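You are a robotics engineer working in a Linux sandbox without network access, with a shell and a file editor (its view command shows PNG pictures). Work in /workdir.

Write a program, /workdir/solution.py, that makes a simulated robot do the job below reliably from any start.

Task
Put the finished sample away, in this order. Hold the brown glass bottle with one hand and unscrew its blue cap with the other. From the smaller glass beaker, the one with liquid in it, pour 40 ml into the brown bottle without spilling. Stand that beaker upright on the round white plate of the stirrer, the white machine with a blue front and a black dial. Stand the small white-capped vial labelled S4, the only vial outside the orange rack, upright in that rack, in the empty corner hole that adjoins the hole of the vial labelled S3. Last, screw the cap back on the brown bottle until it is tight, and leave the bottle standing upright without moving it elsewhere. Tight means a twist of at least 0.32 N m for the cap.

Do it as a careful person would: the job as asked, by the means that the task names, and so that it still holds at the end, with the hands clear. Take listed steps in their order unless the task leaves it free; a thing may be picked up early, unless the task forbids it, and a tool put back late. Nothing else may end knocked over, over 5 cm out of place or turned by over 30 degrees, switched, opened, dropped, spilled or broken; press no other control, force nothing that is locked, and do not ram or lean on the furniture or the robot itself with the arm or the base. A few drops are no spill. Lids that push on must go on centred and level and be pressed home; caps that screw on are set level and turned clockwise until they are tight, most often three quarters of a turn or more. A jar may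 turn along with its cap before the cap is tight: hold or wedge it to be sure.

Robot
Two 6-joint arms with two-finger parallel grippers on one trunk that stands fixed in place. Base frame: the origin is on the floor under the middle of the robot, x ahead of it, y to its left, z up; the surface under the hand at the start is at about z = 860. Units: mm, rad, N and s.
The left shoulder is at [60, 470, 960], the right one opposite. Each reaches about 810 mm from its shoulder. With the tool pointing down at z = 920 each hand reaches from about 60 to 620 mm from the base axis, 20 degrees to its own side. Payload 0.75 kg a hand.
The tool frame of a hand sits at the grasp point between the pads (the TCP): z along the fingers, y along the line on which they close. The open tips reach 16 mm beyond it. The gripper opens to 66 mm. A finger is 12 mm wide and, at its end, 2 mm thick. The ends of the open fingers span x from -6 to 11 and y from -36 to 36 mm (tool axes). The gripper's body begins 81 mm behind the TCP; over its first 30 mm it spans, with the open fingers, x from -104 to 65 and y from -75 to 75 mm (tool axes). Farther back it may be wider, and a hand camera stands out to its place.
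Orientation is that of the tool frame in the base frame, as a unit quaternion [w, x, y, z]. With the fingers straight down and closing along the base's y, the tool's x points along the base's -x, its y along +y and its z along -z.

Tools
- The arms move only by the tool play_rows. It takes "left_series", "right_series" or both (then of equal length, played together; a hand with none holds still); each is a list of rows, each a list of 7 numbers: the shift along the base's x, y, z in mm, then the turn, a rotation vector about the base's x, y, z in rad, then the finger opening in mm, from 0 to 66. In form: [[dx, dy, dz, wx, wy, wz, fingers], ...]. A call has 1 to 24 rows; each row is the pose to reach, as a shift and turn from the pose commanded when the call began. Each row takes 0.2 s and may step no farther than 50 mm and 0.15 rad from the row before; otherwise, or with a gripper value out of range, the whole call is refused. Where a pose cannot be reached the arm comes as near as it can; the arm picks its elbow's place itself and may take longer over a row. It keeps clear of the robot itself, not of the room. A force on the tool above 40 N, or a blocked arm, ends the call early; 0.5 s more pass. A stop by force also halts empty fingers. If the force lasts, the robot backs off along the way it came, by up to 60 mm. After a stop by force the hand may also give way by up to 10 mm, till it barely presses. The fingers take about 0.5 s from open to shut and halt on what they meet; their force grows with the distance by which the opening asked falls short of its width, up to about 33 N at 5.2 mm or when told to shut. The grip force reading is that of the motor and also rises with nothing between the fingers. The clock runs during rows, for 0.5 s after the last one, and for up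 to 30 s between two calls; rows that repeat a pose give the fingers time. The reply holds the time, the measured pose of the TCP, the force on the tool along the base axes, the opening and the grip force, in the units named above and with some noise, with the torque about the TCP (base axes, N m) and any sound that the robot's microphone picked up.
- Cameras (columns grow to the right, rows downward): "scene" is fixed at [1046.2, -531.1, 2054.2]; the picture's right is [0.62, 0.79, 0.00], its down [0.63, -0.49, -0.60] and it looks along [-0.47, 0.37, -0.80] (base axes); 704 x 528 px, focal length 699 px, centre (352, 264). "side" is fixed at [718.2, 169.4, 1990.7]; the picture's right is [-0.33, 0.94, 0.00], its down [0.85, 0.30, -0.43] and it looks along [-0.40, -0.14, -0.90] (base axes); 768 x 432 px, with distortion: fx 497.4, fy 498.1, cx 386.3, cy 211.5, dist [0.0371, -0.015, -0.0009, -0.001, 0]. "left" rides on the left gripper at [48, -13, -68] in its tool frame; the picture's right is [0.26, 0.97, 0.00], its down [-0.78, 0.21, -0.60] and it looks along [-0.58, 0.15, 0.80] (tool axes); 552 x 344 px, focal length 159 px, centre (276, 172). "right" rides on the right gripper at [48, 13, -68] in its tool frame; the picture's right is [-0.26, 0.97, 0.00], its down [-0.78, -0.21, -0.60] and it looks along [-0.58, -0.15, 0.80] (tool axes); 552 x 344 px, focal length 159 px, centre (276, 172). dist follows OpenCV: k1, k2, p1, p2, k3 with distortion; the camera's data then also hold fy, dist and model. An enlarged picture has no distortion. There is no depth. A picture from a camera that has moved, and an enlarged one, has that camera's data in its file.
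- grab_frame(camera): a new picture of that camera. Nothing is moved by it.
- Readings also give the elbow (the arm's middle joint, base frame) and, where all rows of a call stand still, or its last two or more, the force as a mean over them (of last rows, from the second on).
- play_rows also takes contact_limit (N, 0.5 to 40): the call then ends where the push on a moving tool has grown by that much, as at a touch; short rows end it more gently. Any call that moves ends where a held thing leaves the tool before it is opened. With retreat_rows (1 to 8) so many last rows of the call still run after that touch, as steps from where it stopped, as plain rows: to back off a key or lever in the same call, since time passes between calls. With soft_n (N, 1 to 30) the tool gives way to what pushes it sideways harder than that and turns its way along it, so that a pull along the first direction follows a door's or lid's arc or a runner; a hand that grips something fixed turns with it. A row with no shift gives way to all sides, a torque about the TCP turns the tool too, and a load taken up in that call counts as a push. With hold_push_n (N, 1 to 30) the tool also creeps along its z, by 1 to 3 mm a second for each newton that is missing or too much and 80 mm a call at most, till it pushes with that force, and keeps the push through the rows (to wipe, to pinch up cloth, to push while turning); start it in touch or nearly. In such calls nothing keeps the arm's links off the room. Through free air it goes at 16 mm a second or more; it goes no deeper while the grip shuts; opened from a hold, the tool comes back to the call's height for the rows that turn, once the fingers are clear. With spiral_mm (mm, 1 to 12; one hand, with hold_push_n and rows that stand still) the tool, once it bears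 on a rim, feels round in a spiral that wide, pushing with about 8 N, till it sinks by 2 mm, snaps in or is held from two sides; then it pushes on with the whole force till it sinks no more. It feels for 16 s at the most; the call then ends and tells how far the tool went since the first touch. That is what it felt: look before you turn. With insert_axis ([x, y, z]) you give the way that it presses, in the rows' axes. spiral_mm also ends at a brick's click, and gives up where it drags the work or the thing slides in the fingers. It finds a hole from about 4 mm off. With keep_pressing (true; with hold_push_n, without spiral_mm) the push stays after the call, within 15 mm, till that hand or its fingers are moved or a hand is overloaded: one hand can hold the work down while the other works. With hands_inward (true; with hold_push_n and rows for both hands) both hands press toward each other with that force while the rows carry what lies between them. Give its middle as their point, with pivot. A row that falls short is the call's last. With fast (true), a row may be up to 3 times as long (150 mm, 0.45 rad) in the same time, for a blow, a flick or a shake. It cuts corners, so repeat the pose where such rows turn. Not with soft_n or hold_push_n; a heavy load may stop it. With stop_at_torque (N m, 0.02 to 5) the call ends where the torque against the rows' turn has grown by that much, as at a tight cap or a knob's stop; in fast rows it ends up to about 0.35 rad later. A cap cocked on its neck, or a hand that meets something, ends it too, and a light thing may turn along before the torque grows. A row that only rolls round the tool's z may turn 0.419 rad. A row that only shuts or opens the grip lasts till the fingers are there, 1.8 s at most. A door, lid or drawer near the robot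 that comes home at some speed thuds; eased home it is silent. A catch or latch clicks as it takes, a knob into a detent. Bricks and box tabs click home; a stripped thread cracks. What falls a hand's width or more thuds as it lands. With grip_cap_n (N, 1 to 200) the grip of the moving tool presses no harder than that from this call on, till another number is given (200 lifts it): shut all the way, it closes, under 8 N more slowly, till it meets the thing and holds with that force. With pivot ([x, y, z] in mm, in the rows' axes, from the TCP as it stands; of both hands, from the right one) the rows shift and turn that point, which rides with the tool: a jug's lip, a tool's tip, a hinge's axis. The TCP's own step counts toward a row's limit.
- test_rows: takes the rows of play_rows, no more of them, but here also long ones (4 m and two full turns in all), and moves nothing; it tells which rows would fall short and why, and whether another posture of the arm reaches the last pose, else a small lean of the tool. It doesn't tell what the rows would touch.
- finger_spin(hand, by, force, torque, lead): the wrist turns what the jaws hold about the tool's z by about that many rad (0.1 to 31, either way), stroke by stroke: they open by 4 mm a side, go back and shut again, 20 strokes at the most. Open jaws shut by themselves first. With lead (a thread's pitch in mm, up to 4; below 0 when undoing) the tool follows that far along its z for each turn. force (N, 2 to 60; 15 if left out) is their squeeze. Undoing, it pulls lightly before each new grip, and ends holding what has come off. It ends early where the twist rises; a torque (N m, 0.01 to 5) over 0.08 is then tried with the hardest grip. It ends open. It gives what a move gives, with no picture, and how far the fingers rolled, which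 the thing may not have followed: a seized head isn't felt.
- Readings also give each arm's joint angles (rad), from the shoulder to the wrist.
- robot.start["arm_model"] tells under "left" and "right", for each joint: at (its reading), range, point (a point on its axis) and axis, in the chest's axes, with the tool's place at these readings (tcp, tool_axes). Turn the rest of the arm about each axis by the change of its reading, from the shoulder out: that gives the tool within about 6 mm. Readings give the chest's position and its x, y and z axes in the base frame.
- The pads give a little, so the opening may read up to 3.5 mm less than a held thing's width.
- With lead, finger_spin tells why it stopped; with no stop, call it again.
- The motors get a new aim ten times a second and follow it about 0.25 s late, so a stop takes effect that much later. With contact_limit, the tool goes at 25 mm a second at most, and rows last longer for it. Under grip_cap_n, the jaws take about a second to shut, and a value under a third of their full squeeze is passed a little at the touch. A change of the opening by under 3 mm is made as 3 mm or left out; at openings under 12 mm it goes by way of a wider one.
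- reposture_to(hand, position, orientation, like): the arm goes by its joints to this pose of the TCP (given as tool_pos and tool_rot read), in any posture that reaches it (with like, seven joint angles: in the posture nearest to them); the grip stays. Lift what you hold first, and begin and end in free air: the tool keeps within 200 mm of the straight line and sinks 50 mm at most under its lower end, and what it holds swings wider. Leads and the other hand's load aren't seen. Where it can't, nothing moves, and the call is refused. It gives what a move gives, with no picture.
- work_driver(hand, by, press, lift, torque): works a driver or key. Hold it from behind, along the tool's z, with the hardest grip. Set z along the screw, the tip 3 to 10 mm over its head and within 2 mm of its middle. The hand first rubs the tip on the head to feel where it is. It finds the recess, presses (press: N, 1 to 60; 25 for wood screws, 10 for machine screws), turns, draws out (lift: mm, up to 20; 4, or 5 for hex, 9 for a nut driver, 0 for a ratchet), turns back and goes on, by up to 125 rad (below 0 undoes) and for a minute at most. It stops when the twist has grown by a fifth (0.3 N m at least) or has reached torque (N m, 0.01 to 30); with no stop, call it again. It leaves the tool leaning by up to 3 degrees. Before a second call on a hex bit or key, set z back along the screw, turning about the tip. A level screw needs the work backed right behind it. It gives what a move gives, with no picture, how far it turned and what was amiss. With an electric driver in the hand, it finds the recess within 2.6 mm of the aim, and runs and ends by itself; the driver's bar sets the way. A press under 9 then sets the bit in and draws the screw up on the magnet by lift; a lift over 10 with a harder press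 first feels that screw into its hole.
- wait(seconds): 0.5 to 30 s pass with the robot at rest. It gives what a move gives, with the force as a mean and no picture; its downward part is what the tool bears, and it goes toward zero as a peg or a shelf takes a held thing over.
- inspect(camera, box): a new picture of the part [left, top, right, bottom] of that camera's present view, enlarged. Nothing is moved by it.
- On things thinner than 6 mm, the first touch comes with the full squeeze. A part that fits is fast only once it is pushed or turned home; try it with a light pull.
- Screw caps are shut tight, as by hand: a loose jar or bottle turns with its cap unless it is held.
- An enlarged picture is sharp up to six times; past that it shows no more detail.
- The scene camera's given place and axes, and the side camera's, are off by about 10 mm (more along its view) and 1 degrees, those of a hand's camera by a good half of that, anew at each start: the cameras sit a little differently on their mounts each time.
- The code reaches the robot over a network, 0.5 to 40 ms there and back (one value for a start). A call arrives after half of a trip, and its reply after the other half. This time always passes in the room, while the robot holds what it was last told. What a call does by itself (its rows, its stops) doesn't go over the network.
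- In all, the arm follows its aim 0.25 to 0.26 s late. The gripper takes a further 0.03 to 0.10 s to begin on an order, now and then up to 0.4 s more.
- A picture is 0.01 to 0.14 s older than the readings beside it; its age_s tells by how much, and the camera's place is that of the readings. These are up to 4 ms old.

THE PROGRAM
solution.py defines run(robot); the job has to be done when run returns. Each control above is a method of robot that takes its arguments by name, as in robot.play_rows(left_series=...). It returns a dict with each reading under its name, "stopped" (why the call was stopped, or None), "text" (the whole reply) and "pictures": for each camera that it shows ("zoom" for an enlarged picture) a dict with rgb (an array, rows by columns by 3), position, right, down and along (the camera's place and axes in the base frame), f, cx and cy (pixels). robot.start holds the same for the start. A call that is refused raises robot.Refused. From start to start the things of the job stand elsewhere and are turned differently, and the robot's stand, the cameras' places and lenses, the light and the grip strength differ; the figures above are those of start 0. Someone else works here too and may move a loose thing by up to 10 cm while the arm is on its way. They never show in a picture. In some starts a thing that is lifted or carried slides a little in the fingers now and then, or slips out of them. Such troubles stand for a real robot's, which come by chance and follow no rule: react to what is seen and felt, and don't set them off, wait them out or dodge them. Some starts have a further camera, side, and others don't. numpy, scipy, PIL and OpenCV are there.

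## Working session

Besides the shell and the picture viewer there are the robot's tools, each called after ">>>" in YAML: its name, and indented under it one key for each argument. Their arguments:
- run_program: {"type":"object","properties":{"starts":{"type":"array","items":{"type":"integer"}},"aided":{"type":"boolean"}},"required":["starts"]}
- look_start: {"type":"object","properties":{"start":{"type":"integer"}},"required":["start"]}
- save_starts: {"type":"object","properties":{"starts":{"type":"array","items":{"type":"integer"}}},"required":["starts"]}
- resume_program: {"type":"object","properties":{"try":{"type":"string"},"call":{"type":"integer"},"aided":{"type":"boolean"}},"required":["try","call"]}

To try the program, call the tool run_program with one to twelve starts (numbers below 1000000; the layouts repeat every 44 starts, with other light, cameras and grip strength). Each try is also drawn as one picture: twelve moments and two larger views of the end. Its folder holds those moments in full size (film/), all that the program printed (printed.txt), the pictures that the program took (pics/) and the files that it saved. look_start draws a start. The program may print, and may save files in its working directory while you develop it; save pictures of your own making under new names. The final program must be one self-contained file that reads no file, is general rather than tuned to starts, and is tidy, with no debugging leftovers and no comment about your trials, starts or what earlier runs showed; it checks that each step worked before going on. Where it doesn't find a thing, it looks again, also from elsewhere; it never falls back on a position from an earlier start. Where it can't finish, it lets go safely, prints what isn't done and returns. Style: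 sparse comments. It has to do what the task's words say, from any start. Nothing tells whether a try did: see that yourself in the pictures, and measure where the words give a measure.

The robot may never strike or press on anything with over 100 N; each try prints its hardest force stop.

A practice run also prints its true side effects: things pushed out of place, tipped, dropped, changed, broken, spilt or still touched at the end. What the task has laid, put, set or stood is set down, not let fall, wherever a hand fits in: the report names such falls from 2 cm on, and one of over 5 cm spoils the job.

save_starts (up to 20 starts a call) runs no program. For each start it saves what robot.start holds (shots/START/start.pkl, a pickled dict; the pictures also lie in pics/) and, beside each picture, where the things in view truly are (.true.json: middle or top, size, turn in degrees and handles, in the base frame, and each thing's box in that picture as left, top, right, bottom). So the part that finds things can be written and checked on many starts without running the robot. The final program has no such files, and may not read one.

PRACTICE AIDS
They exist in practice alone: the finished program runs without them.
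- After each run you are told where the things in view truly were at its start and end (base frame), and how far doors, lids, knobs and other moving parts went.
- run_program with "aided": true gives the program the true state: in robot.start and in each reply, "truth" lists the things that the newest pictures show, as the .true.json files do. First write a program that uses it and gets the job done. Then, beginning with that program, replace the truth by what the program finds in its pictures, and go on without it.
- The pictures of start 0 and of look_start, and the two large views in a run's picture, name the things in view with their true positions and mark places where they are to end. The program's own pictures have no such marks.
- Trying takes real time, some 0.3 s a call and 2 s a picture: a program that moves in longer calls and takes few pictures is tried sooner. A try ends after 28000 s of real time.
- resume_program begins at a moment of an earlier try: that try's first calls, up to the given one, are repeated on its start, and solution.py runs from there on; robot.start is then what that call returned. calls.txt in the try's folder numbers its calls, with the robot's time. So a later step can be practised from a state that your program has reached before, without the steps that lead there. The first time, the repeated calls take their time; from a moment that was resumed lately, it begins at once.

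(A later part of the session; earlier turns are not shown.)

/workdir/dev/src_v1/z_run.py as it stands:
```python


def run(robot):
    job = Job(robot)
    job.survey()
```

```bash
cd /workdir && ls src tools dev exp && wc -l src/*.py solution.py && cat tools/res.sh tools/build.sh && cat exp/f1.py
```

```text
dev:
__pycache__
an1.py
an2.py
an3.py
an4.py
an5.py
an6.py
an7.py
aside.py
base.py
calls.py
cap1.py
chk.py
closefit.py
dbg.py
drift.py
ez.py
fing.st
found.pkl
fr.pkl
fr1.py
harness.py
hw.py
inst.bak
inst.py
kin.py
kk.py
layouts.pkl
lb.py
loc.py
minst.py
moved.py
n1.py
neck.py
plan.py
pours.py
prep.py
prog.py
q4.py
qs.py
reg.py
reg2.py
reg3.py
src_v1
t1.py
t2.py
t3.py
t4.py
t5.py
tl.py
trk.py
trk2.py
trk3.py
v1.py
vis.py

exp:
d1.py
e1.py
e10.py
e11.py
e12.py
e2.py
e3.py
e4.py
e5.py
e6.py
e7.py
e8.py
e9.py
f1.bak
f1.py
g1.py
h1.py
head.py
n1.py
n2.py
p1.py
p1t.py
s1.py
t1.py
v1.py
v2.py
v3.py
v4.py
v4t.py
w1.py
w2.py

src:
a_core.py
b_survey.py
c_fit.py
d_things.py
e_hand.py
f_job.py
g_bottle.py
h_beaker.py
i_vial.py
z_run.py

tools:
build.sh
ed.py
l.sh
m.py
mont.py
p1.sh
res.sh
tab.py
tab2.py
v4.sh
   382 src/a_core.py
   214 src/b_survey.py
   178 src/c_fit.py
   280 src/d_things.py
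   242 src/e_hand.py
   167 src/f_job.py
   321 src/g_bottle.py
   174 src/h_beaker.py
    92 src/i_vial.py
    29 src/z_run.py
  2210 solution.py
  4289 total
#!/bin/bash
# res.sh [state]: set RESUME and build
cd /workdir
if [ -n "$1" ]; then sed -i "1s|.*|RESUME='$1'|" exp/f1.py; else sed -i "1s|.*|RESUME=None|" exp/f1.py; fi
tools/build.sh f1; head -1 exp/f1.py; grep -c '^def run' solution.py
#!/bin/bash
# build.sh [exp]: with an experiment file -> dev build; without -> final build
cd /workdir
cat src/[a-y]_*.py dev/harness.py > dev/prog.py
if [ -n "$1" ]; then cat dev/prog.py dev/inst.py exp/$1.py > solution.py; else cat src/[a-z]_*.py > solution.py; fi
python3 -m py_compile solution.py
RESUME=None
AT=None
def run(robot):
    r=G['r']=Log(robot); G['keep']=True
    if RESUME: k0,(job,caps,pouring,racking)=restore(r,RESUME)
    else: k0=0; job=Job(r); caps,pouring,racking=CapWork(job),Pouring(job),Racking(job)
    if RESUME and AT:
        r.n=AT; job.right.call('wait',seconds=0.5)
        for h in job.hands: h.aim=h.q
        job.withdraw()
    def survey():
        job.survey(); say(*[fmt(t.name,t.place) for t in job.things])
    steps=[survey,caps.open,pouring.pour,pouring.stand,racking.stow,caps.close]
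    for k,step in list(enumerate(steps))[k0:]:
        say('=====',k,step.__name__)
        for again in range(6):
            try:
                if again and job.bottle.place is not None: job.look_at(job.right,job.bottle); job.rest(job.right)
                step(); break
            except Exception as e:
                say(traceback.format_exc()); print('FAIL',step.__name__,r.n,repr(e))
                if not isinstance(e,Failed): return
                if not any(job.withdraw() for _ in range(3)): return
        else: return
        light(job); save(r,'s%d'%(k+1),(k+1,(job,caps,pouring,racking)))
    print('DONE',G.get('ml'),G.get('tw'),G.get('screwed'))
```

```bash
cd /workdir && cat src/e_hand.py
```

```text
class Slipped(Failed):
    """What a hand held has left it."""


def block(xs, ys, zs, step=14):
    grid = np.stack(np.meshgrid(*[np.linspace(a, b, 2 + int(abs(b - a) / step)) for a, b in (xs, ys, zs)]), -1).reshape(-1, 3)
    return grid[np.any((grid == grid.min(0)) | (grid == grid.max(0)), axis=1)]


class Hand(Arm):
    """An arm with its shape, what it holds, and moves that keep clear of the things around."""

    BODY = np.vstack([block((31, 65), (-30, 30), (-85, -51)), block((-104, -25), (-22, 22), (-125, -81)),
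                      block((-22, 22), (-75, 75), (-111, -81)), block((-30, 30), (-30, 30), (-215, -111), 25)])
    FINGER = np.array([(x, y, 16 - d) for d in (0, 7, 14, 22, 30, 40, 52, 65, 80)
                       for x in np.linspace(-1 - 0.36 * min(d, 60), 8.5 + 0.33 * min(d, 65), 3)
                       for y in (0.1 * d, 3 + 0.42 * min(d, 55))])

    def __init__(self, robot, side, things, watch):
        super().__init__(robot, side)
        self.things, self.watch = things, watch
        self.load = self.seat = self.first_seat = self.load_width = self.home = None

    def cloud(self, q, width=None):
        """Points on hand, forearm and load."""
        R, p, _, joints = self.chain(q + self.offsets(q))
        finger = self.FINGER + [0, (self.width if width is None else width) / 2, 0]
        points = [self.BODY, finger, finger * [1, -1, 1]]
        if self.load:
            radius, height = self.load.outline[-1]
            points.append(self.seat[1] + np.vstack([ring(radius, 0, 12), ring(radius, height, 12)]) @ self.seat[0].T)
        fore = np.linspace(joints[2], joints[3], 8)[:, None] + 32 * np.vstack([np.eye(3), -np.eye(3)])
        return np.vstack([p + np.vstack(points) @ R.T, fore.reshape(-1, 3)])

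    def beside(self, q, width):
        """This hand for planning, with the other one at these joint readings."""
        hand = copy.copy(self)
        hand.other = copy.copy(self.other)
        hand.other.q, hand.other.width = q, width
        return hand

    def room(self, path, skip=(), width=None):
        """Least distance to the bench, the things on it and the other hand along joint readings."""
        points = np.vstack([self.cloud(q, width) for q in path])
        gaps = [thing.gap(points) for thing in self.things if thing.place is not None and thing is not self.load and thing not in skip]
        other = cKDTree(self.other.cloud(self.other.q)).query(points, distance_upper_bound=60)[0].min()
        return min(*gaps, other - 5, points[:, 2].min() - BENCH + 8, 50)

    def cost(self, poses, skip=(), width=None):
        """What lack of room and of reach at these poses counts for."""
        path = self.trace(poses)
        room = 0 if path is None else self.room(path, skip, width)
        if room < 3:
            return np.inf
        stretches = [self.stretch(q) for q in path]
        return (0.1 * max(0, 20 - room) + 0.2 * max(0, 10 - room)
                + 0.04 * max(0, max(stretches) - 570) + 0.1 * max(0, 115 - min(stretches)))

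    def cheapest(self, options, skip=(), width=None):
        """Of (cost, poses, ...) the cheapest, with its whole cost."""
        found, least = None, np.inf
        for option in sorted(options, key=lambda option: option[0]):
            if option[0] >= least:
                break
            cost = option[0] + self.cost(option[1], skip, width)
            if cost < least:
                found, least = option, cost
        if found is None:
            raise Failed(f'the {self.side} hand has no room or reach')
        return least, *found[1:]

    def best(self, options, skip=(), width=None):
        return self.cheapest(options, skip, width)[1:]

    def play(self, aims, grip=None, **options):
        stop = super().play(aims, grip, **options)
        if self.load and self.grip == 0 and (self.width < self.load_width - 8 or 'left the' in (stop or '')):
            thing, self.load = self.load, None
            thing.place = at(self.pose()[1], 0)
            raise Slipped(f'the {thing.name} slipped from the {self.side} hand')
        return stop

    def raised(self, q, lift, stretch=575):
        """Joint readings with the tool higher, drawn back as far as its reach needs."""
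        R, p = self.pose(q)
        for back in np.arange(0, 200, 10):
            higher = self.solve(R, p + lift * UP - back * level(q[0]), q)
            if higher is not None and self.stretch(higher) < max(stretch, self.stretch(q) + 2):
                return higher
        return q

    def rise(self, height=200):
        """Go up, at first as straight as the arm can."""
        for most, stretch, speed in ((32, 596, 60), (np.inf, 575, 120)):
            lift = min(most, BENCH + height - self.pose()[1][2])
            if lift > 8:
                self.reach(*self.pose(self.raised(self.q, lift, stretch)), speed)

    def arrived(self, R, p, within):
        Rn, pn = self.pose()
        return norm(p - pn) < within and norm(turn_of(R @ Rn.T)) < 0.2

    def lowness(self, q):
        """How far the hand has to rise to pass over the things, wherever they may have been moved to."""
        lack = BENCH + 155 - self.cloud(q)[:, 2].min()
        return lack if lack > 10 else 0

    def route(self, goal, least):
        """Stops on a free way to joint readings, which are reached from at least so far above."""
        wanted, routes = min(30, self.room([self.q]) - 2, self.room([goal]) - 2), []
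        for first, last in ((0, 0), (60, 0), (0, 60), (60, 60), (130, 60), (60, 130), (130, 130), (200, 200)):
            stops = [self.raised(q, lift) for q, lift in ((self.q, first), (goal, max(last, least))) if lift] + [goal]
            path = np.vstack([np.linspace(a, b, 3 + int(12 * np.abs(b - a).max())) for a, b in zip([self.q] + stops, stops)])
            routes.append((self.room(path), stops))
            if routes[-1][0] >= wanted:
                break
        room, stops = max(routes, key=lambda route: route[0])
        if room < min(wanted, 8):
            raise Failed(f'the {self.side} hand finds no free way')
        return stops

    def travel(self, goal, speed=180.0):
        """Go to joint readings: up, across and down, unless they are close by."""
        if goal is None or self.room([goal]) < -3:
            raise Failed(f'the {self.side} hand has no room or reach')
        for _ in range(3):
            p, low = self.pose()[1], self.lowness(goal)
            far = apart(p, self.pose(goal)[1]) > 75
            if far:
                self.rise(p[2] - BENCH + self.lowness(self.q))
            for q in self.route(goal, low if far else 0):
                stop = self.swing(q, speed, rest=int(q is goal))
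                if stop:
                    break
                if low:
                    self.watch()
            if not stop and self.arrived(*self.pose(goal), 30):
                # With the wrist almost straight, the hand creeps on after its readings have come to rest.
                if abs(goal[4]) < 0.35:
                    self.call('wait', seconds=2)
                return
        raise Failed(f'the {self.side} arm is held up')

    def go(self, R, p, speed=180.0):
        self.travel(self.solve(R, p), speed)

    def reach(self, R, p, speed=60.0):
        """A straight move that has to arrive."""
        for _ in range(2):
            if not self.line(R, p, speed) and self.arrived(R, p, 12):
                return
        raise Failed(f'the {self.side} hand is held up')

    def along(self, poses, **options):
        """Pass through true poses, one a row."""
        path = self.trace(poses, self.q)
        if path is None:
            raise Failed(f'the {self.side} hand does not reach so far')
        return self.follow(path, **options)

    def shut(self, name, least, most):
        self.fingers(0, rest=2)
        if not least < self.width < most:
            width = self.width
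            self.fingers(OPEN)
            raise Failed(f'the fingers shut to {width:.0f} mm on the {name}')

    def take(self, thing, heading, height, foot=None):
        """Note how an upright thing sits in the shut fingers, which hold it at this height."""
        foot = thing.place if foot is None else foot
        R, p = self.pose()
        up = unit(R.T @ UP * [1, 0, 1])
        middle = R.T @ (foot + height * UP - p) * [1, 0, 1]
        ahead = R.T @ level(heading)
        ahead = unit(ahead - up * (ahead @ up))
        self.load, self.load_width, self.home = thing, self.width, (heading, foot)
        self.seat = self.first_seat = np.column_stack([ahead, np.cross(up, ahead), up]), middle - height * up

    def carried(self):
        """Axes and foot of the load."""
        R, p = self.pose()
        return R @ self.seat[0], p + R @ self.seat[1]

    def carrying(self, axes, foot):
        """The tool's pose that gives the load these axes and this foot."""
        R = axes @ self.seat[0].T
        return R, foot - R @ self.seat[1]

    def review(self, limit=np.inf):
        """Measure how the load sits now; gives how far it has slid since it was taken, which may not pass the limit."""
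        view, (R, p) = self.look(), self.pose()
        self.seat = self.load.follow(view.placed(R.T @ view.R, R.T @ (view.p - p)), *self.seat)
        axes, foot = (now - first for now, first in zip(self.seat, self.first_seat))
        slid = max(norm(foot), norm(foot + self.load.outline[-1][1] * axes[:, 2]))
        if slid > limit:
            raise Failed(f'the {self.load.name} has slid in the fingers')
        return slid

    def hover(self, axes, foot, across, height=2.5, tries=6):
        """Bring the load to rest with these axes at this foot."""
        return self.settle(*self.carrying(axes, foot), across, height, point=self.seat[1], tries=tries)

    def ease(self, axes, foot):
        """Lower the load in steps, till it is at this foot or held up; gives the way that is left."""
        start = height = self.carried()[1][2]
        stuck, strain = 0.0, np.zeros(6)
        for _ in range(30):
            if height < foot[2] + 1.5:
                break
            self.nudge(*self.carrying(axes, np.r_[foot[:2], height - 3]), [0.25, 0.25, 1.0], 0.03, self.seat[1])
            moved = height - self.carried()[1][2]
            height -= moved
            stuck, strain = (0.0, 0.0) if moved > 2 else (stuck + 3 - moved, strain + self.aim - self.q - self.lag)
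            if stuck > (2.5 + 2 * self.give()) * (1 if height < start - 2 else 2):
                self.play([self.q + self.lag - s * strain for s in (0.5, 1)])
                self.aim = self.q
                break
        return height - foot[2]

    def feel_in(self):
        """Feel round on a rim till the load sinks in."""
        if not self.play([self.q + self.lag] * 3, hold_push_n=4, spiral_mm=4, insert_axis=[0, 0, -1]):
            self.aim = self.q

    def put(self, heading, foot):
        """Set the load down and open the fingers."""
        axes = rot_z(heading)
        self.review()
        self.reach(*self.carrying(axes, foot + 12 * UP))
        self.hover(axes, foot + 10 * UP, across=2.0, height=3.0, tries=3)
        self.ease(axes, foot - 15 * UP)
        self.let_go()

    def let_go(self, opening=OPEN):
        if self.load:
            self.load.place, self.load = self.carried()[1], None
        if self.push.any():
            self.press(0)
        self.play([self.q + 0.3 * self.lag])
        self.fingers(opening, rest=2)
```

```bash
cd /workdir && cat src/f_job.py src/z_run.py
```

```text
class Job:
    """The bench, the two hands and the ways of finding things that all steps share."""

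    def __init__(self, robot):
        self.robot = robot
        self.things = Bottle(), Cap(), Beaker(), Vial(), Rack(), Plate(), LargeBeaker()
        self.bottle, self.cap, self.beaker, self.vial, self.rack, self.plate, self.large_beaker = self.things
        self.left, self.right = self.hands = [Hand(robot, side, self.things, self.mind_bottle) for side in ('left', 'right')]
        self.left.other, self.right.other = self.right, self.left
        self.bench = Bench(robot, self.hands)
        self.missed = None

    def mind_bottle(self):
        """The tall bottle is easily knocked over: see that nobody has moved it, as far as it shows beside the arms."""
        bottle, place = self.bottle, self.bottle.place
        if place is None or (self.missed is not None and apart(self.missed, place) < 6):
            return
        view = self.bench.zoom(bottle.middle(), 170)

        def clear(points):
            behind = view.p + 1.3 * (place + points - view.p)
            return (points[:, 2] < 110) & ~self.left.hides(view.p, behind) & ~self.right.hides(view.p, behind)

        body = copy.copy(bottle.BODY[0])
        body.keep = clear
        if body.seek(view, lambda points: place + points, 1)[3] < 25:
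            return
        seen, _, share = fit([view], [body], place, reaches=(8, 4, 2, 1.3))
        if share[0] < 0.25 or apart(seen, place) > 10:
            self.missed = place
            if not (bottle.search(Plane(place[:2] - 140, place[:2] + 140), [view], self.others(bottle)) and bottle.confirm(view)):
                bottle.place = place
            raise Failed('the bottle is no longer where it was')

    def pictures(self, hand, stops):
        views = []
        for q in stops:
            if q is not None and hand.room([q]) > 25:
                hand.travel(q, speed=220)
                views.append(hand.look())
        return views

    def rest(self, hand):
        """Lift a hand and draw it back to its own side."""
        hand.rise()
        heading = -0.15 * np.sign(hand.base[1])
        hand.go(facing(heading, 1.2), at(hand.base + 260 * level(heading), 290), speed=220)

    def survey(self):
        for hand in self.hands:
            hand.travel(self.bench.parking(hand), speed=220)
        self.bench.draw()
        taken = []
        for hand in (self.right, self.left):
            views = self.pictures(hand, self.bench.tour(hand))
            self.rest(hand)
            if not self.bench.calibrate(hand, views):
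                raise Failed(f'the {hand.side} arm could not be calibrated')
            taken += [(hand, view) for view in views]
        views = [view.placed(*hand.eye(view.q)) for hand, view in taken] + [self.bench.overview]
        plane = Plane((240, -600), (880, 420))
        self.large_beaker.search(plane, views)
        for thing, hand in ((self.rack, self.left), (self.plate, self.right), (self.bottle, self.right),
                            (self.beaker, self.right), (self.vial, self.left)):
            if not thing.search(plane, views, self.others(thing)):
                self.search(hand, thing)
                self.rest(hand)

    def others(self, thing):
        return [other for other in self.things if other is not thing and other.place is not None]

    def search(self, hand, thing):
        """Look for a thing from above: round its last place, then all over the bench."""
        hand.rise()
        if thing.place is not None:
            toward = bearing(thing.place - hand.base)
            spots = [at(thing.place - back * level(toward + swerve), 240) for back, swerve in ((170, -0.6), (90, 0), (170, 0.6))]
            views = self.pictures(hand, [hand.solve(facing(bearing(thing.place - p), 1.1), p) for p in spots])
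            views.append(self.bench.zoom(thing.middle(), 170))
            if thing.search(Plane(thing.place[:2] - 200, thing.place[:2] + 200), views, self.others(thing)):
                return
        views = self.pictures(hand, self.bench.tour(hand))
        self.rest(hand)
        if not thing.search(Plane((240, -600), (880, 420)), views + [self.bench.mosaic()], self.others(thing)):
            raise Failed(f'the {thing.name} is not to be found')

    @staticmethod
    def viewpoint(hand, thing, height=200):
        """A pose from which a hand looks down at a thing from before it."""
        toward = bearing(thing.place - hand.base)
        options = [(back / 100, [(facing(toward, 0.9), at(thing.place - back * level(toward), height))]) for back in range(70, 300, 20)]
        return hand.best(options)[0][0]

    def inspect(self, hand, thing, plan):
        """Measure a thing from the viewpoints of a plan; if it is not there, find it and plan anew."""
        for _ in range(3):
            viewpoints, *rest = plan()
            views = []
            for R, p in viewpoints:
                hand.go(R, p)
                views.append(hand.look(thing.middle(), thing.size()))
                if not thing.confirm(views[-1]):
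                    break
            else:
                return views, *rest
            self.search(hand, thing)
        raise Failed(f'the {thing.name} does not show clearly')

    def look_at(self, hand, thing):
        self.inspect(hand, thing, lambda: ([self.viewpoint(hand, thing)],))

    def verify(self, hand, thing, foot, within):
        """Make sure that a thing stands at this foot; if it is not seen there, look for it on the bench."""
        height = foot[2] - BENCH
        thing.place = at(thing.place, height)

        def seen(look):
            return thing.confirm(look(thing.middle(), thing.size() + 20), height) and apart(thing.place, foot) < within

        there = seen(hand.look)
        if not there:
            hand.rise()
            hand.go(*self.viewpoint(hand, thing, height + 150))
            there = seen(hand.look)
        self.rest(hand)
        if not there and not seen(self.bench.zoom):
            self.search(hand, thing)
            raise Failed(f'the {thing.name} is not in its place')

    def set_aside(self, hand):
        """Stand the load where it was taken from the bench, or else on a free spot near the front."""
        thing, (heading, home) = hand.load, hand.home
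        spots = [(0.0, heading, home)] if home[2] < BENCH + 10 else []
        for x in self.rack.place[0] - np.array([230, 200, 170]):
            for y in np.sign(hand.base[1]) * np.arange(160, 560, 30):
                spot = at((x, y), 0)
                nearest = min(other.gap(spot[None]) for other in self.others(thing))
                # The beaker is grasped from the side, which takes room before it.
                if thing is self.beaker:
                    cramped = 340 - apart(spot, hand.base)
                else:
                    cramped = 120 - apart(spot, self.beaker.place - 110 * level(bearing(self.beaker.place - hand.base)))
                cost = 3 + max(0, 130 - nearest) / 20 + max(0, cramped) / 20 + apart(spot, home) / 500
                spots.append((cost, heading + bearing(spot - hand.base) - bearing(home - hand.base), spot))
        poses, heading, spot = hand.best([(cost, [hand.carrying(rot_z(a), p + h * UP) for h in (50, 10)], a, p) for cost, a, p in spots])
        hand.go(*poses[0], speed=140)
        hand.put(heading, spot)
        hand.rise(110)

    def withdraw(self):
        """Set down what is carried, let go and draw both hands back; tells whether that went well."""
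        clear = True
        for hand in sorted(self.hands, key=lambda hand: hand.push.any()):
            try:
                if hand.load:
                    hand.rise(hand.pose()[1][2] - BENCH + 32)
                    self.set_aside(hand)
                elif hand.grip == 0 and hand.width > 10:
                    hand.let_go(hand.width + 11)
                self.rest(hand)
                hand.fingers(OPEN, rest=0)
            except (Failed, self.robot.Refused) as trouble:
                print(f'While withdrawing: {trouble}.')
                clear = False
        return clear


def attempt(job, name, step, tries=7):
    """Do a step, starting it anew after a trouble; tells whether it is done."""
    for again in range(tries):
        try:
            if again and job.bottle.place is not None:
                job.look_at(job.right, job.bottle)
                job.rest(job.right)
            step()
            return True
        except Exception as trouble:
            print(f'Trouble in {name}: {trouble}.')
            if not any(job.withdraw() for _ in range(3)):
                break
    return False


def run(robot):
    job = Job(robot)
    caps, pouring, racking = CapWork(job), Pouring(job), Racking(job)
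    steps = [('finding the things', job.survey), ('opening the bottle', caps.open), ('pouring 40 ml', pouring.pour),
             ('standing the beaker on the stirrer', pouring.stand), ('standing vial S4 in the rack', racking.stow),
             ('closing the bottle', caps.close)]
    for k, (name, step) in enumerate(steps):
        if not attempt(job, name, step):
            print('Not done: ' + ', '.join(name for name, _ in steps[k:]) + '.')
            return
    print('All done.')
```

```bash
cd /workdir && cat src/g_bottle.py
```

```text
class CapWork:
    """One hand holds the bottle by its shoulder, the other works the cap."""

    HOLD, GRIP, HOVER, LOOSELY = 102.0, 143.0, 144.0, 56.0

    def __init__(self, job):
        self.job, self.bottle, self.cap = job, job.bottle, job.cap
        self.holder = self.turner = self.pitch = self.ends = self.offset = None
        self.screwed = 0.0

    def strokes(self, hand):
        """The steepest pitch of a hand that allows long strokes, and the headings at their ends."""
        top = at(self.bottle.place, self.GRIP)
        toward = bearing(top - hand.base)
        for pitch in np.pi / 2 - np.array([0.0, 0.2, 0.35, 0.5, 0.62, 0.75]):
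            longest, run = [], []
            for heading in toward + (np.arange(-2.9, 2.95, 0.1) if pitch > 1.5 else np.arange(-1.0, 1.05, 0.05)):
                q = hand.solve(facing(heading, pitch), top)
                free = q is not None and hand.stretch(q) < 580 and hand.room([q], [self.bottle], self.LOOSELY) > 2
                run = run + [heading] if free else []
                longest = max(longest, run, key=len)
            if longest and longest[-1] - longest[0] > 1.05:
                middle, half = (longest[0] + longest[-1]) / 2, min((longest[-1] - longest[0]) / 2, 1.35)
                q = hand.solve(facing(middle, pitch), top + 32 * UP)
                if q is not None and hand.stretch(q) < 586:
                    return pitch, (middle - half, middle + half)
        raise Failed('the cap is out of reach')

    def picks(self, hand, pitch):
        """Ways for a hand to take the cap from the bench, with their costs."""
        place = self.cap.place
        for swerve in np.arange(-2.8, 2.9, 0.2) if pitch > 1.5 else np.arange(-0.8, 0.9, 0.2):
            heading = bearing(place - hand.base) + swerve
            yield abs(swerve) / 2, [(facing(heading, pitch), at(place, h)) for h in (75, 45, 22)], heading

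    def plan(self, holder):
        """Cost, first pose, and the other hand's strokes of the best way for this hand to reach round the bottle."""
        place, ways = self.bottle.place, []
        for swerve in np.arange(-0.9, 0.95, 0.15):
            for pitch in (0.0, 0.15, 0.3, 0.4):
                R = facing(bearing(place - holder.base) + swerve, pitch)
                poses = [(R, at(place, self.HOLD + 3) - s * R[:, 2]) for s in (75, 50, 25, 4)]
                ways.append((0.7 * abs(swerve) + 2 * pitch + holder.cost(poses, [self.bottle], OPEN), poses))
        best = np.inf, None, None
        for cost, poses in sorted(ways, key=lambda way: way[0])[:20]:
            if cost >= best[0]:
                break
            try:
                turner = holder.other.beside(holder.solve(*poses[-1]), 57)
                pitch, ends = self.strokes(turner)
                if self.cap.place is not None:
                    turner.best(self.picks(turner, pitch), [self.cap], OPEN)
            except Failed:
                continue
            cost += 3 * (np.pi / 2 - pitch) + 0.7 * (2.7 - ends[1] + ends[0])
            if cost < best[0]:
                best = cost, poses[0], (pitch, ends)
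        return best

    def plan_hold(self):
        _, pose, strokes = self.plan(self.holder)
        if pose is None:
            raise Failed('the hands cannot both reach the bottle')
        return [pose], pose[0], *strokes

    def hold(self):
        for hand in self.job.hands:
            self.job.rest(hand)
        hand = self.holder = min(self.job.hands, key=lambda hand: self.plan(hand)[0])
        self.turner = hand.other
        hand.fingers(OPEN, rest=0)
        self.job.look_at(hand, self.bottle)
        from_above = self.bottle.place
        _, R, self.pitch, self.ends = self.job.inspect(hand, self.bottle, self.plan_hold)
        # Close up the bottle's foot is out of view, so its distance is better known from above.
        ahead = level(bearing(R[:, 2]))
        beyond = ahead @ (self.bottle.place - from_above)
        if abs(beyond) < 20:
            self.bottle.place = self.bottle.place - (beyond - np.clip(beyond, -2, 3)) * ahead
        p = at(self.bottle.place, self.HOLD) - 4 * R[:, 2]
        hand.settle(R, p + 3 * UP - 66 * R[:, 2], across=2.0, tries=3)
        hand.reach(R, p + 3 * UP, speed=45)
        hand.settle(R, p, across=1.0, height=1.5, tries=4)
        self.mark(self.bottle.place)
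        self.clasp(57)

    def clasp(self, least):
        """Have the holding hand low on the bottle's shoulder, which the opening tells, and bearing down."""
        hand, axis = self.holder, self.axis(0)
        for _ in range(4):
            if hand.grip == 0 and hand.width <= least:
                R, p = hand.pose()
                p -= (60 - hand.width) / 1.3 * UP
                hand.let_go()
                hand.settle(R, p, across=1.0, height=1.5, tries=4)
            if hand.grip:
                hand.play([hand.q - 0.4 * hand.PLAY * np.sign(hand.jacobian(hand.q)[2])] * 2)
                hand.shut(self.bottle.name, 44, 65)
                self.mark(axis)
            if hand.width > least:
                return None if hand.push.any() else hand.press(12)
        raise Failed('the hand gets no hold on the bottle')

    def mark(self, place):
        self.offset = place - self.holder.pose()[1]

    def axis(self, height):
        """A point on the bottle's axis, which goes along with the holding hand."""
        return at(self.holder.pose()[1] + self.offset, height)

    def release(self):
        hand = self.holder
        self.bottle.place = self.axis(0)
        hand.let_go()
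        R, p = hand.pose()
        hand.reach(R, p + 14 * UP, speed=40)
        hand.reach(R, p - 70 * R[:, 2] + 18 * UP)
        self.job.rest(hand)

    def stroke(self, by, **options):
        """Turn the hand about the cap's axis, anticlockwise from above, as far as it reaches."""
        hand = self.turner
        R, p = hand.pose()
        axis = R @ facing(0, self.pitch)[2]
        rows = int(np.ceil(abs(by) / (0.13 if self.pitch > 1.5 else 0.07)))
        poses = [(turn(s * by * axis) @ R, p) for s in np.arange(1, rows + 1) / rows]
        while poses and hand.solve(*poses[-1]) is None:
            poses.pop()
        return hand.along(poses, **options)

    def heading(self):
        """Where in its stroke the turning hand is."""
        middle = np.mean(self.ends)
        return middle + wrap(bearing(self.turner.pose()[0][:, 1]) - np.pi / 2 - middle)

    def regain(self, heading):
        """Open the turning hand and bring it round the cap to this heading."""
        hand = self.turner
        if hand.grip != self.LOOSELY:
            hand.let_go(self.LOOSELY)
        for slack in (0.1, 0.2, 0.3):
            if abs(heading - self.heading()) < slack:
                return
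            self.stroke(heading - self.heading())
        raise Failed('the hand does not get round the cap')

    def grip(self, heading):
        """Take the cap anew at this heading."""
        self.regain(heading)
        self.turner.settle(facing(heading, self.pitch), self.axis(self.GRIP), across=0.9, height=1.5, tries=4)
        self.turner.shut(self.cap.name, 42, 49)
        self.clasp(53)

    def come_down(self):
        """Put the turning hand's open fingers round the cap on the bottle."""
        hand, R = self.turner, facing(np.mean(self.ends), self.pitch)
        hand.fingers(self.LOOSELY, rest=0)
        hand.go(R, self.axis(self.GRIP + 32))
        if not self.bottle.confirm(hand.look(self.bottle.middle(), self.bottle.size())):
            raise Failed('the cap does not show from above')
        self.mark(self.bottle.place)
        hand.settle(R, self.axis(self.GRIP + 22), across=1.5, height=4, tries=3)
        hand.reach(R, self.axis(self.GRIP), speed=35)

    def span(self):
        """How far the turning hand is above the holding one."""
        return self.turner.pose()[1][2] - self.holder.pose()[1][2]

    def comes_off(self, span):
        """Pull lightly on the cap, which was gripped at this span; tells whether it follows."""
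        hand = self.turner
        R, p = hand.pose()
        pull = 9 + 5 * hand.give()
        if self.span() < span + 8:
            hand.line(R, p + pull * UP, speed=25, rest=1)
        if self.span() > span + 8 and hand.width > 42:
            return True
        hand.line(R, hand.pose()[1] - 0.6 * pull * UP, speed=25)
        return False

    def unscrew(self):
        """Turn the cap till it follows a light pull, lift it off and stand it aside."""
        hand, turned = self.turner, 0.0
        while turned < 18:
            self.grip(self.ends[0])
            start, span = self.heading(), self.span()
            self.stroke(self.ends[1] - start)
            turned += max(self.heading() - start, 0.5)
            if (turned > 7.3 or self.span() > span + 5) and self.comes_off(span):
                break
        else:
            raise Failed('the cap does not come off')
        self.bottle.wear_cap(False)
        middle, heading = np.mean(self.ends), self.heading()
        hand.take(self.cap, heading, 15, hand.pose()[1] - (self.GRIP - Cap.LOOSE) * UP)
        hand.reach(*hand.carrying(rot_z(heading), self.axis(self.HOVER + 2)), speed=35)
        self.stroke(middle - heading)
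        hand.home = middle, self.axis(Cap.LOOSE)
        self.job.set_aside(hand)

    def capped(self):
        """See that the bottle stands, and whether it wears its cap."""
        self.job.look_at(self.job.right, self.bottle)
        if self.bottle.capped:
            self.cap.place = None
        elif self.cap.place is None:
            self.job.search(self.job.right, self.cap)
        return self.bottle.capped

    def open(self):
        if self.bottle.capped:
            self.hold()
            self.come_down()
            self.unscrew()
            self.job.rest(self.turner)
            self.release()
        if self.capped():
            raise Failed('the cap is still on the bottle')

    def plan_pick(self):
        poses, heading = self.turner.best(self.picks(self.turner, self.pitch), [self.cap], OPEN)
        return poses[:1], heading

    def pick_cap(self):
        hand = self.turner
        hand.fingers(OPEN, rest=0)
        _, heading = self.job.inspect(hand, self.cap, self.plan_pick)
        R, p = facing(heading, self.pitch), self.cap.place + 22 * UP
        hand.reach(R, p, speed=40)
        hand.settle(R, p, across=1.0, height=1.3)
        hand.shut(self.cap.name, 42, 49)
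        self.cap.confirm(hand.look(self.cap.middle(), 35))
        hand.take(self.cap, heading, 15)
        hand.reach(R, p + 40 * UP)
        hand.review(10)

    def sight_cap(self, height):
        """Foot and tilt of the cap, whose foot is at this height, as the holding hand sees it."""
        view = self.holder.look(self.axis(138), 45)
        foot, tilt = Cap.from_below(view, self.axis(height))
        return brought_to(height, view, foot, 23.5), tilt

    def centre(self, axes):
        """Bring the cap over the neck as the holding hand's camera sees them; gives its foot."""
        hand, foot = self.turner, self.axis(self.HOVER)
        hand.review(12)
        for _ in range(5):
            hand.hover(axes, foot, across=0.6)
            miss = self.axis(0) - at(self.sight_cap(hand.carried()[1][2] - BENCH)[0], 0)
            foot = at(hand.carried()[1] + miss, self.HOVER)
            if norm(miss) < 0.8:
                break
        return foot

    def refit(self):
        """Set the cap level on the neck."""
        hand, axes = self.turner, rot_z(np.mean(self.ends))
        self.pick_cap()
        self.mark(Bottle.from_below(self.holder.look(self.axis(125), 35), self.axis(0)))
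        hand.go(*hand.carrying(axes, self.axis(self.HOVER + 10)))
        for _ in range(4):
            if hand.ease(axes, at(self.centre(axes), Cap.LOOSE - 8)) > 16:
                hand.feel_in()
            foot = hand.carried()[1]
            if foot[2] < BENCH + Cap.LOOSE + 8 and apart(foot, self.axis(0)) < 9:
                self.mark(foot)
                hand.let_go(self.LOOSELY)
                self.cap.place, self.screwed = None, 0.0
                return self.bottle.wear_cap(True)
            hand.reach(*hand.carrying(axes, at(foot, self.HOVER + 4)), speed=25)
            self.clasp(53)
        raise Failed('the cap does not go over the neck')

    def twist(self):
        """The torque on the cap, from the part of the reading that the last joint gives."""
        hand = self.turner
        return abs(hand.pose()[0][:, 2] @ hand.reply[hand.side + '_ft_torque']) / np.sin(self.pitch)

    def firm(self):
        """Turn on in small steps; tells whether the twist gets well past what tight and the joint's friction come to."""
        twists = []
        self.clasp(50)
        while len(twists) < 12 and self.heading() > self.ends[0] - 0.1:
            self.stroke(-0.06)
            twists.append(self.twist())
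            if self.turner.width > 42 and (twists[-1] > 0.75 or sum(twist > 0.6 for twist in twists) > 3):
                return True
        return False

    def tighten(self):
        limit = self.screwed + 14
        while self.screwed < limit:
            self.grip(self.ends[1])
            start = self.heading()
            tight = self.stroke(self.ends[0] - start, stop_at_torque=0.3) and self.firm()
            self.screwed += max(start - self.heading(), 0.7)
            if tight:
                return
        raise Failed('the cap does not get tight')

    def close(self):
        job = self.job
        if not self.capped():
            job.look_at(min(job.hands, key=lambda hand: apart(hand.base, self.cap.place)), self.cap)
        self.hold()
        if self.bottle.capped:
            self.come_down()
        else:
            self.refit()
        self.tighten()
        self.regain(np.mean(self.ends))
        if self.screwed < 3.5 or self.sight_cap(Cap.SEATED)[1] > 0.12:
            self.unscrew()
            raise Failed('the cap sat askew')
        job.rest(self.turner)
        self.release()
        if not self.capped():
            raise Failed('the cap is not on the bottle')
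        job.rest(job.right)
```

```bash
cd /workdir && cat src/h_beaker.py src/i_vial.py
```

```text
class Pouring:
    """The right hand pours, reads the beaker's level on the bench and tops up what is missing."""

    WANTED, GRIP, PITCH, SLIDE = 40.0, 38.0, np.radians(35), 13.0

    def __init__(self, job):
        self.job, self.hand, self.beaker, self.bottle = job, job.right, job.beaker, job.bottle
        self.full = self.spout = self.missed = None

    def viewpoints(self, heading):
        place = at(self.beaker.place, 0)
        return [(facing(heading, 1.45), place + 125 * UP + 10 * level(heading)),
                (facing(heading, 1.0), place + 112 * UP - 48 * level(heading))]

    def grasp_way(self, heading, place):
        R = facing(heading, self.PITCH)
        return [(R, place + self.GRIP * UP - back * level(heading) + up * UP) for back, up in ((60, 35), (45, 12), (20, 4), (0, 0))]

    def plan_look(self):
        toward = bearing(self.beaker.place - self.hand.base)
        return self.hand.best([(abs(swerve), self.viewpoints(toward + swerve)) for swerve in np.arange(-1.2, 1.3, 0.2)], width=OPEN)

    def measure(self):
        """How much is in the beaker, by two pictures from the hand and one from the scene camera."""
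        self.hand.fingers(OPEN, rest=0)
        views, = self.job.inspect(self.hand, self.beaker, self.plan_look)
        place, amounts = self.beaker.place, []
        for view in [self.job.bench.zoom(self.beaker.middle(), 55)] + views:
            if self.beaker.confirm(view):
                amounts.append(self.beaker.content(view))
                if view is views[0]:
                    self.spout = self.beaker.spout(view)
        self.beaker.place = place
        amounts = [amount for amount in amounts if amount is not None]
        if not amounts:
            raise Failed('the level in the beaker does not show')
        return float(np.median(amounts))

    def pouring(self, side, direction, tilt, up=0.0):
        """Axes and foot of the beaker when it pours over the rim at this side of the hand, into this direction."""
        axes = turn(tilt * np.cross(UP, level(direction))) @ rot_z(direction - side)
        lip = at(self.bottle.place, Bottle.MOUTH + 7 + min(25, 11 / np.tan(max(tilt, 0.1))) + up) - 6 * level(direction)
        return axes, lip - axes @ (Beaker.RIM * level(side) + Beaker.HEIGHT * UP)

    def plan_pour(self):
        """Heading of the grasp, side of the rim to pour over (clear of the spout) and direction to pour in."""
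        hand, place = self.hand, self.beaker.place
        toward, onward = bearing(place - hand.base), bearing(self.bottle.place - hand.base)
        seat = facing(0, self.PITCH)
        plans = []
        for side in np.arange(-1.0, 1.1, 0.25):
            ways = []
            for direction in onward + side + np.arange(-1.2, 1.3, 0.15):
                tipped = [self.pouring(side, direction, tilt) for tilt in (0.6, 0.9, 1.2, 1.47)]
                ways.append((0.5 * abs(direction - side - onward) + 0.8 * abs(side),
                             [(axes @ seat, foot + self.GRIP * axes[:, 2]) for axes, foot in tipped], direction))
            grasps = [(abs(swerve), self.grasp_way(toward + swerve, place), toward + swerve) for swerve in np.arange(-0.9, 1.0, 0.15)
                      if abs(wrap(toward + swerve + side - self.spout)) > 0.8]
            try:
                first, _, heading = hand.cheapest(grasps, [self.beaker], OPEN)
                second, _, direction = hand.cheapest(ways, [self.beaker], 52)
            except Failed:
                continue
            plans.append((first + second, heading, side, direction))
        if not plans:
            raise Failed('there is no room to pour')
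        return min(plans)[1:]

    def lift(self, heading):
        """Grasp the beaker and lift it a little."""
        hand, beaker = self.hand, self.beaker
        way = self.grasp_way(heading, beaker.place)
        hand.go(*way[0], speed=120)
        if not beaker.confirm(hand.look(beaker.middle(), beaker.size())):
            raise Failed('the beaker is no longer where it was')
        way = self.grasp_way(heading, beaker.place)
        hand.reach(*way[1])
        hand.settle(*way[1], across=2.0, height=3.0, tries=3)
        hand.reach(*way[3], speed=45)
        hand.settle(*way[3], across=1.2, height=2.0)
        hand.shut(beaker.name, 48, 56)
        hand.take(beaker, heading, self.GRIP)
        hand.reach(*hand.carrying(rot_z(heading), beaker.place + 40 * UP))
        hand.review(self.SLIDE)

    def back_off(self, heading):
        R, p = self.hand.pose()
        self.hand.reach(R, p - 48 * level(heading) + 24 * UP)
        self.hand.reach(R, p - 65 * level(heading) + 60 * UP, speed=100)

    def check_bottle(self):
        """The bottle has to show where it was measured. Less of it will do if it has proved to be hidden there."""
        bottle = self.bottle
        least = 0.2 if self.missed is not None and apart(self.missed, bottle.place) < 4 else 0.32
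        for look in (self.hand.look, self.job.bench.zoom):
            place, _, share = fit([look(bottle.middle(), bottle.size())], bottle.BODY, bottle.place, reaches=(8, 4, 2, 1.3))
            if share[0] > least and apart(place, bottle.place) < 7:
                return
        self.missed = bottle.place
        raise Failed('the bottle is not seen under the beaker')

    def tip(self, side, direction, start, end):
        """Tilt the beaker over the bottle's mouth and back, a little less far if it has slid."""
        hand, tilt, slid = self.hand, start, None

        def pose(tilt, up=0.0):
            return hand.carrying(*self.pouring(side, direction, tilt, up))

        hand.go(*pose(0.5, 50), speed=140)
        hand.review(self.SLIDE)
        self.check_bottle()
        try:
            hand.along([pose(0.5 + s * (start - 0.5), 50 - 50 * s) for s in hand.eased(9)])
            for _ in range(3):
                before, slid = slid, hand.review(self.SLIDE)
                if slid == before:
                    break
                lip = hand.seat[1] + hand.seat[0] @ (Beaker.RIM * level(side) + Beaker.HEIGHT * UP)
                hand.line(*pose(start), speed=25)
                hand.settle(*pose(start), across=1.5, height=2.0, point=lip, tries=4)
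            tilt = end - (0.02 if slid else 0)
            # One go without a halt, so that it does not dribble, and slow at the end, so that it does not gush.
            ahead = np.r_[0, np.cumsum(np.clip(0.003 * np.arange(60) - 0.022, 0.008, 0.025))]
            hand.along([pose(a) for a in tilt - ahead[::-1] if a > start], rest=2)
            hand.call('wait', seconds=5)
        finally:
            hand.along([pose(tilt + s * (0.5 - tilt), 20 * s ** 2) for s in hand.eased(10)])

    def pour(self):
        hand = self.hand
        self.job.look_at(hand, self.bottle)
        for further in (0, 0, 1, 2, 3, 4):
            content = self.measure()
            self.full = content if self.full is None else self.full
            missing = self.WANTED - (self.full - content)
            if missing < (2.0 if further else 1.5):
                return print(f'Poured {self.full - content:.1f} ml.')
            # A long stream draws more after it than the tilt alone would give.
            end = Beaker.tilt_for(content - missing) - 0.0037 * np.sqrt(missing) + 0.006 * further
            heading, side, direction = self.plan_pour()
            self.lift(heading)
            self.tip(side, direction, Beaker.tilt_for(content) - 0.11, end)
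            home = hand.home[1]
            hand.go(*hand.carrying(rot_z(heading), home + 40 * UP), speed=140)
            hand.put(heading, home)
            self.back_off(heading)
        raise Failed('the amount is not right yet')

    def carry_to_plate(self):
        hand, job, plate = self.hand, self.job, self.job.plate
        job.look_at(hand, plate)
        job.inspect(hand, self.beaker, self.plan_look)
        home = self.beaker.place
        toward = bearing(home - hand.base)
        _, heading = hand.best([(abs(swerve), self.grasp_way(toward + swerve, home), toward + swerve)
                                for swerve in np.arange(-0.9, 1.0, 0.15)], [self.beaker], OPEN)
        self.lift(heading)
        hand.reach(*hand.carrying(rot_z(heading), home + 135 * UP), speed=100)
        heading, foot = bearing(plate.place - hand.base), plate.place + Plate.TOP * UP
        axes = rot_z(heading)
        hand.go(*hand.carrying(axes, foot + 65 * UP - 170 * level(heading)), speed=140)
        hand.review(self.SLIDE)
        hand.reach(*hand.carrying(axes, foot + 45 * UP - 30 * level(heading)), speed=90)
        hand.put(heading, foot)
        self.back_off(heading)
        hand.reach(facing(heading, 0.9), hand.pose()[1] - 30 * level(heading) + 30 * UP, speed=100)

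    def stand(self):
        plate = self.job.plate
        if apart(self.beaker.place, plate.place) > 60:
            self.carry_to_plate()
        self.job.verify(self.hand, self.beaker, plate.place + Plate.TOP * UP, 35)


class Racking:
    """The left hand, camera on top, stands the vial in the rack."""

    GRIP, SLIDE = 58.0, 3.0

    def __init__(self, job):
        self.job, self.hand, self.vial, self.rack = job, job.left, job.vial, job.rack
        self.hole = self.pitch = None

    def plan_read(self):
        hand, rack = self.hand, self.rack
        ahead = bearing(rack.axes[:, 0])
        return hand.best([(abs(swerve + 0.3) + (back - 90) / 100, [(facing(ahead + swerve, 1.0), at(rack.place - back * level(ahead + swerve), 135))])
                          for swerve in np.arange(-0.7, 0.3, 0.2) for back in (90, 120, 150)])

    def choose_hole(self):
        """The back corner behind the front corner's vial that reads S3."""
        (view,), = self.job.inspect(self.hand, self.rack, self.plan_read)
        view = self.hand.look(self.rack.place + self.rack.axes @ [-21, 0, 40], 50)
        leads = {}
        for y in (-42, 42):
            one, _, three = label_scores(view, self.rack.hole((-21, y)) - Rack.FLOOR * UP)
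            leads[y] = three - one
        if abs(leads[42] - leads[-42]) < 0.1:
            raise Failed('the labels in the rack cannot be read')
        self.hole = 21, max(leads, key=leads.get)

    def tool(self, heading, pitch, foot):
        return facing(heading, pitch, np.pi), foot + self.GRIP * UP - 7 * level(heading)

    def plan_insert(self):
        hand, foot = self.hand, self.rack.hole(self.hole)
        toward = bearing(foot - hand.base)
        options = [(3 * (0.9 - pitch) + abs(swerve - 0.2), [self.tool(toward + swerve, pitch, foot + h * UP) for h in (72, 30)], toward + swerve, pitch)
                   for pitch in np.arange(0.5, 0.91, 0.1) for swerve in (-0.3, -0.2, 0.2, 0.3)]
        poses, heading, pitch = hand.best(options, width=30)
        return poses[:1], heading, pitch

    def plan_pick(self):
        hand, foot = self.hand, at(self.vial.place, 0)
        toward = bearing(foot - hand.base)
        options = [(abs(swerve - 0.2), [self.tool(toward + swerve, self.pitch, foot + h * UP - b * level(toward + swerve)) for h, b in ((45, 20), (25, 10), (0, 0))],
                    toward + swerve) for swerve in np.r_[-1.2:-0.15:0.15, 0.2:1.3:0.15]]
        poses, heading = hand.best(options, [self.vial], 46)
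        return poses[:1], heading

    def pick(self):
        hand = self.hand
        hand.rise()
        hand.fingers(46, rest=0)
        _, heading = self.job.inspect(hand, self.vial, self.plan_pick)
        R, p = self.tool(heading, self.pitch, self.vial.place)
        hand.reach(R, p, speed=40)
        hand.settle(R, p, across=1.0, height=1.5)
        hand.shut(self.vial.name, 25, 32)
        self.vial.confirm(hand.look(self.vial.place + 60 * UP, 25))
        hand.take(self.vial, heading, 54)
        hand.reach(R, p + 30 * UP)
        hand.review(self.SLIDE)

    def insert(self, inward):
        """Lower the vial into its hole, trying a little nearer and farther if it meets the rack's top."""
        hand, axes, foot = self.hand, rot_z(inward), self.rack.hole(self.hole)
        hand.go(*hand.carrying(axes, foot + 72 * UP))
        hand.hover(axes, foot + 66 * UP, across=2.0, height=4, tries=3)
        hand.review(self.SLIDE)
        hand.reach(*hand.carrying(axes, foot + 30 * UP), speed=30)
        self.rack.confirm(hand.look(self.rack.middle(), 90))
        for shift in (0, 2.5, -2.5):
            foot = self.rack.hole(self.hole) + shift * level(inward)
            hand.review(self.SLIDE)
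            hand.hover(axes, foot + 28 * UP, across=0.7)
            if hand.ease(axes, foot - 5 * UP) < 15:
                hand.let_go(37)
                R, p = hand.pose()
                return hand.reach(R, p + 35 * UP - 10 * level(inward), speed=40)
            hand.reach(*hand.carrying(axes, foot + 34 * UP), speed=25)
        hand.reach(*hand.carrying(axes, foot + 60 * UP), speed=30)
        raise Failed('the vial does not go into its hole')

    def stow(self):
        if self.hole is None:
            self.choose_hole()
        if self.rack.gap(self.vial.place[None]) > 0:
            _, inward, self.pitch = self.job.inspect(self.hand, self.rack, self.plan_insert)
            self.pick()
            self.insert(inward)
        foot = self.rack.hole(self.hole)
        self.vial.place = foot
        self.job.verify(self.hand, self.vial, foot, 6)
```

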